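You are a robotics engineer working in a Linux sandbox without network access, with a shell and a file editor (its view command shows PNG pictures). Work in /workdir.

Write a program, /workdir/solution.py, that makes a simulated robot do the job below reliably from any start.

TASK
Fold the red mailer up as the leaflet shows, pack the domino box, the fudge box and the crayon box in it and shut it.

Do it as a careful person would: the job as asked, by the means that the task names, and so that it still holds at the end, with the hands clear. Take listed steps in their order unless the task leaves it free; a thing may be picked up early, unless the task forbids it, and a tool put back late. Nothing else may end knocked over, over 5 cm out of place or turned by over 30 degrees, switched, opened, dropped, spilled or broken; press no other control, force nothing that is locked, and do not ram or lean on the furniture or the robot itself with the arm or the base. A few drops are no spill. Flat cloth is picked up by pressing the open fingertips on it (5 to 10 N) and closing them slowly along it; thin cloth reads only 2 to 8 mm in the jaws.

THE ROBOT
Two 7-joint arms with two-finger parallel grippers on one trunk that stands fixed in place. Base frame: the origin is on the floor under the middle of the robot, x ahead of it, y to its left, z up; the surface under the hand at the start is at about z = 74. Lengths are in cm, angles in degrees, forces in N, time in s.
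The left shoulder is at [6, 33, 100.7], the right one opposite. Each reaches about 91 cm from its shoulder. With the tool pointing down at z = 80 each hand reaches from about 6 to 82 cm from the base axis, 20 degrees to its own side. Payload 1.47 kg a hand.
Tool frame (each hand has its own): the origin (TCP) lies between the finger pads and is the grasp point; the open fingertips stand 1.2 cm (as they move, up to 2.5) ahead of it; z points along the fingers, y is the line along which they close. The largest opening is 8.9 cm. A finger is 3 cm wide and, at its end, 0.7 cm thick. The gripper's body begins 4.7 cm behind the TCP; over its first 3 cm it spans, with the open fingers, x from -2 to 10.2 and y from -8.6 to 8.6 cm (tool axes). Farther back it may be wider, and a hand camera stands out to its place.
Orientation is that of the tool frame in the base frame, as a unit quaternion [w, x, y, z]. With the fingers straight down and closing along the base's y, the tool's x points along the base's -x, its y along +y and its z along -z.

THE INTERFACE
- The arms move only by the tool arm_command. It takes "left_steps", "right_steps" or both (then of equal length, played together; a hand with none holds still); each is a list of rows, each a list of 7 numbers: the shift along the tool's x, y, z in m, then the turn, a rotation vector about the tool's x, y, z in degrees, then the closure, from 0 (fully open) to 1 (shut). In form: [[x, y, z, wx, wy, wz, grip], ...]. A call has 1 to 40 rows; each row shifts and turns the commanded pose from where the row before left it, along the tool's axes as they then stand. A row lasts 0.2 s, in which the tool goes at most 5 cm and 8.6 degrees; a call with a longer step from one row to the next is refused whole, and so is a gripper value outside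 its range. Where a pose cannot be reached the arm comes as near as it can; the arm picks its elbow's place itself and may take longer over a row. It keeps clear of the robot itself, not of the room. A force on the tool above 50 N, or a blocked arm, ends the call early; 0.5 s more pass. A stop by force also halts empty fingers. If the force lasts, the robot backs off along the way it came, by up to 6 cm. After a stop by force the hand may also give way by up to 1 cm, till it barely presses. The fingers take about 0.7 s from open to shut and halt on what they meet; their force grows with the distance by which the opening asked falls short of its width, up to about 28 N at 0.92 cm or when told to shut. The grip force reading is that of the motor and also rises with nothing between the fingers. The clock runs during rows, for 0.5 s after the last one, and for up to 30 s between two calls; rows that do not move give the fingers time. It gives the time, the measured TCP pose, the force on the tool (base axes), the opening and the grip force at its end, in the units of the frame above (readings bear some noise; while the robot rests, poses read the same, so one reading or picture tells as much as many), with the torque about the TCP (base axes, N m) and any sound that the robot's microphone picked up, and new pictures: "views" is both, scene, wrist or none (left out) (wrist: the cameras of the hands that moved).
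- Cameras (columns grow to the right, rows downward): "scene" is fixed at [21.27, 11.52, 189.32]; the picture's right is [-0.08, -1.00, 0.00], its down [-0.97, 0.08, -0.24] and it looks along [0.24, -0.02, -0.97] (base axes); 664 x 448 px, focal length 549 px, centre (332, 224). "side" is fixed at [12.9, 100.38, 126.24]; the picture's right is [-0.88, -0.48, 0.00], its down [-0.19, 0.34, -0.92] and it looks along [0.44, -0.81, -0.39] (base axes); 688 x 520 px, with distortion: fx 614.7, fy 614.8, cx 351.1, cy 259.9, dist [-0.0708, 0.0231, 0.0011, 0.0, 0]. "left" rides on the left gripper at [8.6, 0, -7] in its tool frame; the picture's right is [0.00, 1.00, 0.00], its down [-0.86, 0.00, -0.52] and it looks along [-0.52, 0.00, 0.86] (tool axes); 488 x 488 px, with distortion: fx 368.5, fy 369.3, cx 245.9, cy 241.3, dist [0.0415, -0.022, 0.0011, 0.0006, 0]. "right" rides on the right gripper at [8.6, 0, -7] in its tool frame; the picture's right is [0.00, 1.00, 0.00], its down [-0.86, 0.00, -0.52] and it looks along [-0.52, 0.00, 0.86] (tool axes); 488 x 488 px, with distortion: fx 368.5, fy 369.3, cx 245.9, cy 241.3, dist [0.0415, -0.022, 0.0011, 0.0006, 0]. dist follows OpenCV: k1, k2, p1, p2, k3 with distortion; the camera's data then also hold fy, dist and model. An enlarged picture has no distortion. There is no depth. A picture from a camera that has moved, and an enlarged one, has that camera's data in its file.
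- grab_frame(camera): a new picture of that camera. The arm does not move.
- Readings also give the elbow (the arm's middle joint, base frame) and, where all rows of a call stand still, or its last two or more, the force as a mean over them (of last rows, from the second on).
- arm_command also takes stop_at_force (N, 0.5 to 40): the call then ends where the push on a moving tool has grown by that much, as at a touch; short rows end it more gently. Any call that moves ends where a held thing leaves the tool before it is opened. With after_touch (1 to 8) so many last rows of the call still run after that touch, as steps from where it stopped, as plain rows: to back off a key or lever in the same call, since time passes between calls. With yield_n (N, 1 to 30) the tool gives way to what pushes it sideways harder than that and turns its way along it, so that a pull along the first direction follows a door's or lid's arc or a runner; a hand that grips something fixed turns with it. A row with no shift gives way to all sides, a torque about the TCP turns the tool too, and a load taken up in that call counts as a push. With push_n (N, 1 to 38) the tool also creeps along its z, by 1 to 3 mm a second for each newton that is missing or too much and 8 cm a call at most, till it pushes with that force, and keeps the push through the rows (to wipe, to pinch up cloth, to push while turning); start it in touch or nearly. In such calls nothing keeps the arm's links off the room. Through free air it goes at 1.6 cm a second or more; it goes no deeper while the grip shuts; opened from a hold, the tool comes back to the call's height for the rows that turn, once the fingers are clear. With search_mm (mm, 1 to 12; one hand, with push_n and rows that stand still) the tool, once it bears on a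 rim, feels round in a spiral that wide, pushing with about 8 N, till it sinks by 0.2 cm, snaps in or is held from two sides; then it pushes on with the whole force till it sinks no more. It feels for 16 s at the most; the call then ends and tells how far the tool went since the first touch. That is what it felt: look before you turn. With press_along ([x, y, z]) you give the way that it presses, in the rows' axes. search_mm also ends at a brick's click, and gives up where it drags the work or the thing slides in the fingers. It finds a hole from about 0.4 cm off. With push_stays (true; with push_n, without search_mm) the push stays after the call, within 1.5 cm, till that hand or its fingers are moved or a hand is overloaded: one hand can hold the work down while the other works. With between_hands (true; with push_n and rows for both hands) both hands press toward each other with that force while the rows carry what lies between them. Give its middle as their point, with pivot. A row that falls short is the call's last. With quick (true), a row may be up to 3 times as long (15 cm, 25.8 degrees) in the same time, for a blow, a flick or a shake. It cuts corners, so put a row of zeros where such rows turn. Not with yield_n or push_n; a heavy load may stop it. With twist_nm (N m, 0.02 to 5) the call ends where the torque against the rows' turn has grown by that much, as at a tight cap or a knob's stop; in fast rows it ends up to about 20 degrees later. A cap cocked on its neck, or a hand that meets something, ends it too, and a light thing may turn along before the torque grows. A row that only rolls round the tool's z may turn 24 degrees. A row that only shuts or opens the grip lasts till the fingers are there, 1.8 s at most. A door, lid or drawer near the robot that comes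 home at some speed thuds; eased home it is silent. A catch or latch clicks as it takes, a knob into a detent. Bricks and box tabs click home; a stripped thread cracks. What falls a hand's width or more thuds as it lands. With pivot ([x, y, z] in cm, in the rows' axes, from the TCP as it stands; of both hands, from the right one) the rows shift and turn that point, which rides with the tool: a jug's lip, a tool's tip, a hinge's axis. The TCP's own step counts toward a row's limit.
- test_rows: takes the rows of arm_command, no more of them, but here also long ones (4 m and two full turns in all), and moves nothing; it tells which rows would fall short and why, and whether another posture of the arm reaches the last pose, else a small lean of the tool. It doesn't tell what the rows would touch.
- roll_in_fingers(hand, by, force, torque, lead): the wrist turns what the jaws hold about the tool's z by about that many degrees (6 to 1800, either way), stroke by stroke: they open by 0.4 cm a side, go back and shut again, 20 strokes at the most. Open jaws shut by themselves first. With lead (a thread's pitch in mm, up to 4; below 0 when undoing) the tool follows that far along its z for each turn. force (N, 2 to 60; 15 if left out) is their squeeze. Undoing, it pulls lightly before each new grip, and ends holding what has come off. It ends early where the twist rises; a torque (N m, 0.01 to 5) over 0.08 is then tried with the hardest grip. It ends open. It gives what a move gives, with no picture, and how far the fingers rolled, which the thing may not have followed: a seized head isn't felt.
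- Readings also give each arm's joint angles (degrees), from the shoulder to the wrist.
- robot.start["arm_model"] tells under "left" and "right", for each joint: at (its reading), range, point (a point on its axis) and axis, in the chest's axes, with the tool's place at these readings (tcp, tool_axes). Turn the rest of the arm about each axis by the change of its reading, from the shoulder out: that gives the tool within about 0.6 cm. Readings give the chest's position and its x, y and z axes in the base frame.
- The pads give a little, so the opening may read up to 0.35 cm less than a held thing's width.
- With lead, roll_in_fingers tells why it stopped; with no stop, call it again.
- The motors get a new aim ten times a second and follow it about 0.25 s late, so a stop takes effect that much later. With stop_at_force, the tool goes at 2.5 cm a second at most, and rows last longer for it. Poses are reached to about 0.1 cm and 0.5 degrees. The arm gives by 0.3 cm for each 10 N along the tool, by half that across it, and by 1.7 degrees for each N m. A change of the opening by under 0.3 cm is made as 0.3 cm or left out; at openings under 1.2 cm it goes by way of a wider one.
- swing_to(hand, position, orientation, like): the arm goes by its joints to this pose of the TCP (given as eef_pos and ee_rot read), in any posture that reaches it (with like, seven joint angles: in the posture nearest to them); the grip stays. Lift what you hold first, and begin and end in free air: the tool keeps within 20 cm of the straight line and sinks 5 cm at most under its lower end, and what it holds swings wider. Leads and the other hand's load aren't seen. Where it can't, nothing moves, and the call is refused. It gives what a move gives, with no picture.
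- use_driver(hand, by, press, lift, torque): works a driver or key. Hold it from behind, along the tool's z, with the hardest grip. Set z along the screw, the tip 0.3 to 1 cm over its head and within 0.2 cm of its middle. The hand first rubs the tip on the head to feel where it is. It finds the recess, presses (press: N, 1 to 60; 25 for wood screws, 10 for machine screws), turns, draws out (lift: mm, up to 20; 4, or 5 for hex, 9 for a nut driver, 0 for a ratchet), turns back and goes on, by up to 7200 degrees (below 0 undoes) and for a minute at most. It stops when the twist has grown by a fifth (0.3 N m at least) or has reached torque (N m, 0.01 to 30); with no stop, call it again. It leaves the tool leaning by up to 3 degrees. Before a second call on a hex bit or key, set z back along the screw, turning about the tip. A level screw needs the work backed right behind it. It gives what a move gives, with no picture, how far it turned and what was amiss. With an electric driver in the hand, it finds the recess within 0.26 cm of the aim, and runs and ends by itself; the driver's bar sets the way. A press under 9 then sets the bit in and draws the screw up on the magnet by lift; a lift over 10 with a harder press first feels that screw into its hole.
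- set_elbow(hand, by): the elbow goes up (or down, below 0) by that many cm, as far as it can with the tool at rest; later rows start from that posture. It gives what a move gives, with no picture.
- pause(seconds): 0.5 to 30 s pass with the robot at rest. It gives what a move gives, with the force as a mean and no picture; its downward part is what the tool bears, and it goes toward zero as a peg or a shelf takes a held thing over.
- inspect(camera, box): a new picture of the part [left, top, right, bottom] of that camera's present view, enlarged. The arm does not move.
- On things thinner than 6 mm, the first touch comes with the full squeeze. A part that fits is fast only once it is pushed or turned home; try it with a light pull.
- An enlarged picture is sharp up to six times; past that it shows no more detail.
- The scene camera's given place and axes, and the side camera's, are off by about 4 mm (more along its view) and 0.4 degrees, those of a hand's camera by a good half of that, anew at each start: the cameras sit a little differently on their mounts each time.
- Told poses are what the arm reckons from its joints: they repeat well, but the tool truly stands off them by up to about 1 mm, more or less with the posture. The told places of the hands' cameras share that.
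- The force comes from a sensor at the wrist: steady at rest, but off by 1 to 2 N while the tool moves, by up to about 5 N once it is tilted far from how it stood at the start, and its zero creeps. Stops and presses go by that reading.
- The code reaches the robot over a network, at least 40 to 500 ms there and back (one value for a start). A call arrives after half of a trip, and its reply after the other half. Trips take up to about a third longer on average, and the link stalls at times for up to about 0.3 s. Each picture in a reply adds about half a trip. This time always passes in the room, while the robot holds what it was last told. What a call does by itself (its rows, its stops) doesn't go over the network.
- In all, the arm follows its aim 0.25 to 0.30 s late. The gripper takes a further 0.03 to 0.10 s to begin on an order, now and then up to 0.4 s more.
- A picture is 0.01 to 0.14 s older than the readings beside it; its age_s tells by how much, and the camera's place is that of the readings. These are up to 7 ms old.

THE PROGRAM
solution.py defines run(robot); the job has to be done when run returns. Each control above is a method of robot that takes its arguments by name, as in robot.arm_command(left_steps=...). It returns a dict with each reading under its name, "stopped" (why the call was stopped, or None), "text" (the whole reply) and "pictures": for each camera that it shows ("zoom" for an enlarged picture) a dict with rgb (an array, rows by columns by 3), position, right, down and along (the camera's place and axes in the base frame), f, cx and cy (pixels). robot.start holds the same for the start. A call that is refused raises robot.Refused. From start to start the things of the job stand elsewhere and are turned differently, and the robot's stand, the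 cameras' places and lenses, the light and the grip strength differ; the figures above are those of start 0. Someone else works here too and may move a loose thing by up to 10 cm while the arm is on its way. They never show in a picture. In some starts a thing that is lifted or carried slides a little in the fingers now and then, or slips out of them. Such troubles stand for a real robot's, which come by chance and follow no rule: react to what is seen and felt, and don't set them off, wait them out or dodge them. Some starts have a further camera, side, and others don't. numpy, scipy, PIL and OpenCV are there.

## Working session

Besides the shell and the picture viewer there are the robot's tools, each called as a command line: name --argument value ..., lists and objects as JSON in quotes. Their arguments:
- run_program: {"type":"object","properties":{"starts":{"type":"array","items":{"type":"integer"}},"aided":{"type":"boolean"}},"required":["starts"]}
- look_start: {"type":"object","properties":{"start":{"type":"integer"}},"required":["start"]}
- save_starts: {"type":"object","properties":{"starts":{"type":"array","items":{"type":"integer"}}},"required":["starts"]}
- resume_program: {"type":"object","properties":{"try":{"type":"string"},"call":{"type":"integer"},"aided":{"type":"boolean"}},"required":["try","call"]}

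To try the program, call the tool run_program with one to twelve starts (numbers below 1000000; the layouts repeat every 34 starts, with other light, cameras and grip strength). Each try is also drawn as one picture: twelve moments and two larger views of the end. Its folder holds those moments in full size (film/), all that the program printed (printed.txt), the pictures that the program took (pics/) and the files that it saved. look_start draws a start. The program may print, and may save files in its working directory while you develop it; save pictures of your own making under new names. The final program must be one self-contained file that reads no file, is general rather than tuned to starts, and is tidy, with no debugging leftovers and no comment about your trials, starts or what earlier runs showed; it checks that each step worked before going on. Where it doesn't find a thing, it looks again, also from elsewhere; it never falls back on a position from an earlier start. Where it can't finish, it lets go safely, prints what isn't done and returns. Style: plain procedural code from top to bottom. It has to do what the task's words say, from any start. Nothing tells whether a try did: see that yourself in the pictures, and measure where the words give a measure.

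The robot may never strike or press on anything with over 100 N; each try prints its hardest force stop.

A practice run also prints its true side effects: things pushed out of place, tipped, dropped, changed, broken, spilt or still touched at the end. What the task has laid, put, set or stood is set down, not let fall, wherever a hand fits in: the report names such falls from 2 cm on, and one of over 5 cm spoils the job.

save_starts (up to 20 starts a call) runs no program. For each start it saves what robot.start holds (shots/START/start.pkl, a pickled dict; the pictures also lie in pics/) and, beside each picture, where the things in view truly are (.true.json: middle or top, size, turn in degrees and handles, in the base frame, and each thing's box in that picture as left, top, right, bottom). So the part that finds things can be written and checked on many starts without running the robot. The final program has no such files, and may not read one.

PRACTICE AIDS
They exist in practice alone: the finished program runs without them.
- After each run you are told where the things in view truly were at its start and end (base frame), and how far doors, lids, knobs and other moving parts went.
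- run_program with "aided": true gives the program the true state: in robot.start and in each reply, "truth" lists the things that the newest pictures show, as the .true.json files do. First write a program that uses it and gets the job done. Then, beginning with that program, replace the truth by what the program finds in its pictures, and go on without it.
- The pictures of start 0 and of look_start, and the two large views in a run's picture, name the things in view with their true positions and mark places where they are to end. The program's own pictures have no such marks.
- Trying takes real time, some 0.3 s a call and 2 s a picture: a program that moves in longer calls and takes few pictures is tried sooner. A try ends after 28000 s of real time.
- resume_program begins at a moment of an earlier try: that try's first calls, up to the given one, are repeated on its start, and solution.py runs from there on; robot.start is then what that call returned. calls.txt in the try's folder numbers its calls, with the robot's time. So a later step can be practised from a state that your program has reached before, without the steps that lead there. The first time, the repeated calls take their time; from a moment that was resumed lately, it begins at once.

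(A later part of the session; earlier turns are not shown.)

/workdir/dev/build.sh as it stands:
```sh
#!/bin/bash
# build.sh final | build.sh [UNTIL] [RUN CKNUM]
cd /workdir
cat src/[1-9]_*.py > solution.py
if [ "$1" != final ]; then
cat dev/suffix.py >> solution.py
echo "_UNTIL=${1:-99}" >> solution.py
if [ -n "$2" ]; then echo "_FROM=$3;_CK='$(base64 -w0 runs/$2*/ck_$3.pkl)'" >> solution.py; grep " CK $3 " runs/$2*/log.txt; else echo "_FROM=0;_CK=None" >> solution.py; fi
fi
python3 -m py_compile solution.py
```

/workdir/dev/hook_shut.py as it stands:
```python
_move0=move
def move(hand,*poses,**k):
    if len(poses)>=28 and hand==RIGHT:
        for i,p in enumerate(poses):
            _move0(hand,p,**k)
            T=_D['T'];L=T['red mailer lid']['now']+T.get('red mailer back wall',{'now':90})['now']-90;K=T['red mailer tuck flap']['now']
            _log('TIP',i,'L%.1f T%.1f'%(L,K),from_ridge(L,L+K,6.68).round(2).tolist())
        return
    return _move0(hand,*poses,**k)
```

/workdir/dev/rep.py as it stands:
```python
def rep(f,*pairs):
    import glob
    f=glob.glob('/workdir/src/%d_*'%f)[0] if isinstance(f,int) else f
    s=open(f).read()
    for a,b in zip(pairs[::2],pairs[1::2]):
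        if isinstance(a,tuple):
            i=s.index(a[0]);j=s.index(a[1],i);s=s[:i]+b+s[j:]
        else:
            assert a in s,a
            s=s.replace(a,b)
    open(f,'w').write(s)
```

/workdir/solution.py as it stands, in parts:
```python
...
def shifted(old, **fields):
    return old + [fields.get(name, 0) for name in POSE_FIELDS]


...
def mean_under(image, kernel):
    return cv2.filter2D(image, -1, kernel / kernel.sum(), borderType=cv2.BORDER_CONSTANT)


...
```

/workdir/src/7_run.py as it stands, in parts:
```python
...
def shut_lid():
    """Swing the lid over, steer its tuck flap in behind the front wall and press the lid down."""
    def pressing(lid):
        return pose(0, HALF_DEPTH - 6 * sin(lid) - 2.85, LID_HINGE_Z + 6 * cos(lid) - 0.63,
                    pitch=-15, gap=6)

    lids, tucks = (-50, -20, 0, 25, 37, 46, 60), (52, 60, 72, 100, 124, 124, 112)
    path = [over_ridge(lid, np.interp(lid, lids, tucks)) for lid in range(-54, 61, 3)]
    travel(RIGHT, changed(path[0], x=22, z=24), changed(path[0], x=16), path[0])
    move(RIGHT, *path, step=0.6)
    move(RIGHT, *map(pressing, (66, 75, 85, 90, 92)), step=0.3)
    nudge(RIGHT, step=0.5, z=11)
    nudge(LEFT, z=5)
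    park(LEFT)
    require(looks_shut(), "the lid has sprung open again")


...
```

```bash
cd /workdir; grep -B1 TIP runs/072_start31/log.txt | grep -v "^--" | paste - - | sed 's/^[0-9]* [^|]*|r//' | cut -c1-140 | tail -16; grep "shut_lid" runs/072_start31/log.txt | tail -8 | cut -c1-140
```

```text
[ 1.1  0.8 16.8] g5.0 F[0 0 2] L24 T74	339 TIP 23 L25.2 T74.4 [-5.67, 15.36]
[ 1.   0.3 16.2] g5.0 F[-1  0  2] L28 T78 rT92	340 TIP 24 L27.7 T77.5 [-5.92, 14.53]
[ 1.1 -0.  15.5] g5.0 F[-1 -1  2] L31 T81	341 TIP 25 L30.8 T81.4 [-6.13, 13.49]
[ 1.1 -0.3 14.8] g5.0 F[-1 -1  3] L34 T86	342 TIP 26 L33.7 T85.5 [-6.2, 12.49]
[ 1.1 -0.4 14.2] g5.0 F[-1 -1  3] L37 T91	343 TIP 27 L36.6 T91.3 [-6.05, 11.35]
[ 1.1 -0.5 13.5] g5.0 F[ 0 -2  3] L40 T98	344 TIP 28 L40.4 T98.3 [-5.71, 10.03]
[ 1.1 -0.4 12.8] g5.0 F[ 0 -2  3] M[-0.   0.2] -0 t0 L44 T105	345 TIP 29 L44.1 T105.0 [-5.2, 8.88]
[ 1.1 -0.3 12.2] g5.0 F[ 0 -2  4] M[-0.   0.2] -0 t0 L47 T113	346 TIP 30 L47.3 T112.6 [-4.46, 7.94]
[ 1.1 -0.4 11.8] g5.0 F[ 0 -3  4] M[-0.   0.2] -0 t0 L50 T116	347 TIP 31 L50.3 T116.1 [-4.08, 7.33]
[ 1.1 -0.9 11.6] g4.5 F[ 0 -2  2] M[-0.   0.2] -0 t0 T114	348 TIP 32 L51.2 T114.3 [-4.28, 7.24]
[ 1.  -1.1 11.2] g4.5 F[ 0 -1  2] M[-0.   0.2] -0 t0 L53	349 TIP 33 L53.0 T114.3 [-4.26, 6.94]
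[ 1.  -1.3 11. ] g4.4 F[ 0 -1  2] M[-0.   0.2] -0 t0 	350 TIP 34 L54.2 T113.2 [-4.38, 6.77]
[ 1.1 -1.6 10.6] g4.8 F[ 0 -1  2] M[-0.   0.2] -0 t0 L56 T109	351 TIP 35 L56.0 T109.3 [-4.79, 6.57]
[ 1.1 -1.8 10.3] g4.8 F[-1  0  2] M[-0.   0.2] -0 t0 L58	352 TIP 36 L57.6 T108.6 [-4.84, 6.31]
[ 1.1 -1.9 10.1] g5.0 F[-1  1  2] M[-0.   0.2] -0 t0 	353 TIP 37 L57.0 T109.7 [-4.73, 6.39]
[ 1.1 -2.   9.8] g5.3 F[0 3 3] M[-0.   0.2] -0 t0 	354 TIP 38 L57.3 T108.8 [-4.83, 6.36]
354 attempt:1367>shut_lid:1319  |r[ 1.1 -2.   9.8] g5.3 F[0 3 3] M[-0.   0.2] -0 t0 
355 attempt:1367>shut_lid:1320  |r[-0.  -3.7  6.6] g6.1 F[0 0 2] M[-0.   0.2] -0 t0 L91 T89
356 attempt:1367>shut_lid:1321  |r[ 0.  -3.7 17.6] g6.1 F[-1  1  0] M[-0.   0.2] -0 t0 
357 attempt:1367>shut_lid:1322  |l[ 7.9 -1.1 12.3] g0.0 F[0 0 1] M[-0.   0.2] -0 t0 
358 shut_lid:1323>park:334  |l[ 7.9 -1.1 17.9] g0.0 F[0 0 1] M[-0.   0.2] -0 t0 
359 shut_lid:1323>park:336 SW |l[ 59.9 -22.3  26. ] g0.0 F[0 0 0] M[-0.   0.2] -0 t0 rI88
360 shut_lid:1324>looks_shut:1299  |r[15.9 -0.1 11.8] g8.6 F[-1  1  0] M[-0.   0.2] -0 t0 
361 shut_lid:1324>looks_shut:1299 SW |r[16.  -0.  11.9] g8.6 F[-1  1  0] M[-0.   0.2] -0 t0 
```

```bash
cd /workdir && sed -i 's/(52, 60, 72, 100, 124, 124, 112)/(52, 60, 72, 100, 124, 123, 117)/' src/7_run.py && dev/build.sh 99 066_start31 11 && cat dev/hook_shut.py >> solution.py && cat >> solution.py <<'E'
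_over=over_ridge
def over_ridge(lid,tuck): return shifted(_over(lid,tuck),y=0.4)
E
```

```text
304 CK 11 t 641.2
```

resume_program --try "066_start31" --call 304 --aided true

```text
start 31: the program ran to its end; ended at 739 s after 63 calls; force stops 0; side effects: none; picture: runs/073_start31/film.png
truly, at the start (base frame, cm): red mailer middle [43.2, -1.1, 74.1], turned -109.0 degrees; domino box middle [38.6, -30.5, 74.8], turned -99.0 degrees; red mailer inside top [43.5, -1.2, 74.3], turned -109.0 degrees; fudge box middle [50.4, 32.2, 74.8], turned 96.0 degrees; crayon box middle [52.6, -33.4, 74.8], turned 62.0 degrees; red mailer left front ear middle [38.3, 11.5, 74.1], turned to -0.0 degrees (shut 90.0, open 0.0); red mailer front wall middle [34.9, 1.8, 74.1], turned to -0.0 degrees (shut 90.0, open 0.0); red mailer left outer wall middle [47.1, 10.3, 74.1], turned to -0.0 degrees (shut 90.0, open 0.0); red mailer right inner wall middle [36.7, -19.9, 74.1], turned to 0.0 degrees (shut 90.0, open 0.0); red mailer right wall top middle [37.9, -16.2, 74.1], turned to 0.0 degrees (shut 90.0, open 0.0); red mailer left wall top middle [48.4, 14.0, 74.1], turned to 0.0 degrees (shut 90.0, open 0.0); red mailer right outer wall middle [39.2, -12.4, 74.1], turned to -0.0 degrees (shut 90.0, open 0.0); red mailer left inner wall middle [49.6, 17.7, 74.1], turned to 0.0 degrees (shut 90.0, open 0.0); red mailer left back ear middle [54.7, 5.8, 74.1], turned to 0.0 degrees (shut 90.0, open 0.0); red mailer right back ear middle [48.0, -13.6, 74.1], turned to 0.0 degrees (shut 90.0, open 0.0); red mailer right front ear middle [31.6, -8.0, 74.1], turned to -0.0 degrees (shut 90.0, open 0.0)
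truly, at the end (base frame, cm): red mailer middle [47.9, -1.2, 74.1], turned -89.0 degrees; domino box middle [47.7, -1.0, 75.1], turned -88.0 degrees; red mailer inside top [48.3, -1.2, 74.3], turned -89.0 degrees; fudge box middle [47.8, -1.0, 76.7], turned 91.0 degrees; crayon box middle [47.7, -1.0, 78.3], turned 91.0 degrees
truly, parts that move: red mailer left front ear turns from 90 (shut) to 0 (open) degrees: -0 at the start, -0 to 90 on the way, 89.5 at the end; red mailer front wall turns from 90 (shut) to 0 (open) degrees: -0 at the start, -0 to 89.6 on the way, 89.4 at the end; red mailer left outer wall turns from 90 (shut) to 0 (open) degrees: -0 at the start, -0 to 90.3 on the way, 89.6 at the end; red mailer right inner wall turns from 90 (shut) to 0 (open) degrees: 0 at the start, 0 to 87.7 on the way, 87.7 at the end; red mailer right wall top turns from 90 (shut) to 0 (open) degrees: 0 at the start, 0 to 92.2 on the way, 91.7 at the end; red mailer left wall top turns from 90 (shut) to 0 (open) degrees: 0 at the start, 0 to 90.7 on the way, 90.5 at the end; red mailer right outer wall turns from 90 (shut) to 0 (open) degrees: -0 at the start, -0 to 89.6 on the way, 89.6 at the end; red mailer left inner wall turns from 90 (shut) to 0 (open) degrees: 0 at the start, 0 to 89.1 on the way, 89 at the end
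The mailer is folded, packed and shut.
```

```bash
cd /workdir; grep -B1 TIP runs/073_start31/log.txt | grep -v "^--" | paste - - | sed 's/^[0-9]* [^|]*|r//' | cut -c1-140 | tail -12; grep "shut_lid" runs/073_start31/log.txt | tail -7 | head -3| cut -c1-140; awk 'length>100{print FILENAME": "FNR": "$0}' src/*.py
```

```text
[ 1.1  0.4 14.2] g5.0 F[ 0 -1  3] L34 T102	343 TIP 27 L33.8 T102.0 [-5.04, 10.95]
[ 1.1  0.3 13.5] g5.0 F[ 1 -2  4] L37 T109	344 TIP 28 L37.3 T109.3 [-4.56, 9.81]
[ 1.1  0.4 12.9] g5.0 F[ 1 -2  4] M[-0.   0.2] -0 t0 L41 T118	345 TIP 29 L40.6 T118.0 [-3.76, 8.81]
[ 1.   0.5 12.2] g5.0 F[-1 -2  3] M[-0.   0.2] -0 t0 T125	346 TIP 30 L40.8 T124.7 [-3.02, 8.53]
[ 1.1  0.5 11.7] g5.0 F[-1 -1  2] M[-0.   0.2] -0 t0 	347 TIP 31 L38.8 T125.8 [-2.86, 8.78]
[ 1.1  0.  11.6] g4.5 F[0 1 1] M[-0.   0.2] -0 t0 L36 T127	348 TIP 32 L36.2 T126.7 [-2.69, 9.11]
[ 1.1 -0.1 11.4] g4.5 F[0 1 2] M[-0.   0.2] -0 t0 L38	349 TIP 33 L38.5 T127.2 [-2.69, 8.78]
[ 1.1 -0.4 11.1] g4.5 F[0 1 2] M[-0.   0.2] -0 t0 L42	350 TIP 34 L41.5 T127.1 [-2.76, 8.37]
[ 1.1 -0.5 10.8] g4.5 F[0 1 3] M[-0.   0.2] -0 t0 L44	351 TIP 35 L44.1 T127.0 [-2.81, 8.02]
[ 1.1 -0.7 10.5] g4.7 F[-1  3  2] M[-0.   0.2] -0 t0 L46	352 TIP 36 L46.3 T125.8 [-2.96, 7.73]
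[ 1.1 -0.9 10.1] g4.7 F[0 1 4] M[-0.   0.2] -0 t0 L50	353 TIP 37 L50.1 T125.6 [-2.98, 7.19]
[ 1.1 -1.   9.8] g4.9 F[-1  1  3] M[-0.   0.2] -0 t0 L53 T124	354 TIP 38 L52.6 T124.0 [-3.15, 6.85]
355 attempt:1367>shut_lid:1320  |r[ 0.  -3.6  6.7] g5.9 F[0 0 2] L91 T89
356 attempt:1367>shut_lid:1321  |r[ 0.1 -3.7 17.6] g5.9 F[0 1 0] 
357 attempt:1367>shut_lid:1322  |l[ 7.9 -1.1 12.3] g0.0 F[0 1 1] 
src/3_vision.py: 241:             alone = mean_under(ground, outer - edge) * (mean_under(maps["table"], outer - edge) > 0.25)
```

```bash
cd /workdir && python3 - <<'E'
import sys; sys.path.insert(0,'dev')
from rep import rep
rep(3,'''            alone = mean_under(ground, outer - edge) * (mean_under(maps["table"], outer - edge) > 0.25)
''','''            rim = outer - edge
            alone = mean_under(ground, rim) * (mean_under(maps["table"], rim) > 0.25)
''')
E
dev/build.sh final && cp -r src bak/src074 && cp solution.py bak/solution074.py
python3 - <<'E'
import ast,re,collections
s=open('/workdir/solution.py').read();t=ast.parse(s)
names=collections.Counter(n.id for n in ast.walk(t) if isinstance(n,ast.Name) and isinstance(n.ctx,ast.Load))
top=[n.name for n in t.body if isinstance(n,ast.FunctionDef)]+[x.id for n in t.body if isinstance(n,ast.Assign) for x in ast.walk(n.targets[0]) if isinstance(x,ast.Name)]
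print('unused top',[n for n in top if not names[n]])
for f in ast.walk(t):
    if isinstance(f,ast.FunctionDef):
        st={n.id for n in ast.walk(f) if isinstance(n,ast.Name) and isinstance(n.ctx,ast.Store)}|{a.arg for a in f.args.args}
        ld={n.id for n in ast.walk(f) if isinstance(n,ast.Name) and isinstance(n.ctx,ast.Load)}
        if st-ld-{'_'}: print(f.name,st-ld)
print([l for l in s.split('\n') if len(l)>100], len(s.split('\n')), re.findall(r'truth|open\(|pickle|\n\n\n\n',s))
E
sed -n '/^def over_ridge/,/^def begin/p' solution.py
```

```text
unused top ['map_cells', 'run', 'SIDE_LENGTH']
[] 1384 []
def over_ridge(lid, tuck):
    """One fingertip on the tuck flap and the other on the lid, for these angles of the two."""
    flap = lid + tuck
    on_flap = from_ridge(lid, flap, 4, CARD / 2) + (np.interp(flap, (75, 105), (0.6, 0)), 0)
    on_lid = from_ridge(lid, lid, -4.7, CARD / 2)
    span = on_lid - on_flap if lid >= 40 else np.array([5, np.interp(lid, (0, 25), (1.3, 0))])
    return pose(1, *(on_flap + span / 2 + (0, 0.3)), 15, -bearing(span), 90, np.linalg.norm(span))


def brace_mailer():
    """Push the left wall a little, to be sure where it is, then bear down on its narrow top."""
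    beside = pose(8.66, 0.3, 5.5, lean=70, roll=0)
    above = changed(beside, x=7.9, y=-1, z=10)
    survey([])
    job.place = job.mailer
    travel(LEFT, changed(above, x=20, y=-3, z=14), shifted(beside, x=2))
    require(is_still_at(job.place, within=1), "the mailer has been moved")
    job.place = np.append(to_base(np.array([0.6, 0]), job.place), job.place[2])
    move(LEFT, beside, step=0.3)
    move(LEFT, shifted(beside, x=0.6), changed(above, x=9.3), above, step=1.5)
    move(LEFT, changed(above, z=7.4), step=0.2)
    require(measured(LEFT)[2] > 7.65, "the finger missed the left wall's top")


def looks_shut():
    """Whether, seen from its side, no card stands out of the shut mailer's outline."""
    job.folds.update(lid=90, tuck=90)
    travel(RIGHT, changed(aimed(RIGHT), x=12), pose(16, 0, 12, lean=65, gap=FULL_GAP))
    picture = hand_picture(RIGHT)
    seen = fit_mailer(picture, job.place)
    if not seen:
        return False
    patches = cv2.connectedComponents(np.uint8(colour_masks(picture)["red"]))[1]
    card = np.argwhere(patches == np.bincount(patches[patches > 0]).argmax())[:, ::-1]
    beyond = outside_by(picture, card, mailer_solids(seen.place, seen.folds))
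    return np.mean(beyond * pixel_size_at(picture, seen.place) > 1) < 0.01


def shut_lid():
    """Swing the lid over, steer its tuck flap in behind the front wall and press the lid down."""
    def pressing(lid):
        return pose(0, HALF_DEPTH - 6 * sin(lid) - 2.85, LID_HINGE_Z + 6 * cos(lid) - 0.63,
                    pitch=-15, gap=6)

    lids, tucks = (-50, -20, 0, 25, 37, 46, 60), (52, 60, 72, 100, 124, 123, 117)
    path = [over_ridge(lid, np.interp(lid, lids, tucks)) for lid in range(-54, 61, 3)]
    travel(RIGHT, changed(path[0], x=22, z=24), changed(path[0], x=16), path[0])
    move(RIGHT, *path, step=0.6)
    move(RIGHT, *map(pressing, (66, 75, 85, 90, 92)), step=0.3)
    nudge(RIGHT, step=0.5, z=11)
    nudge(LEFT, z=5)
    park(LEFT)
    require(looks_shut(), "the lid has sprung open again")


# What is done, by which function, and how often it may be tried.
STEPS = [("laying the blank ready", lay_blank_ready, 3),
         ("raising the front wall", raise_front, 1),
         ("raising the back wall", raise_back, 1),
         ("folding the ears in", fold_all_ears, 1),
         ("closing the right wall", close_right_side, 1),
         ("closing the left wall", close_left_side, 1),
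         ("folding the lid's wings", fold_wings, 1),
         ("folding the tuck flap", crease_tuck, 1),
         *((f"packing the {name}", partial(pack_box, name), 2) for name in BOXES),
         ("steadying the mailer", brace_mailer, 3),
         ("shutting the lid", shut_lid, 1)]


def begin(robot):
```

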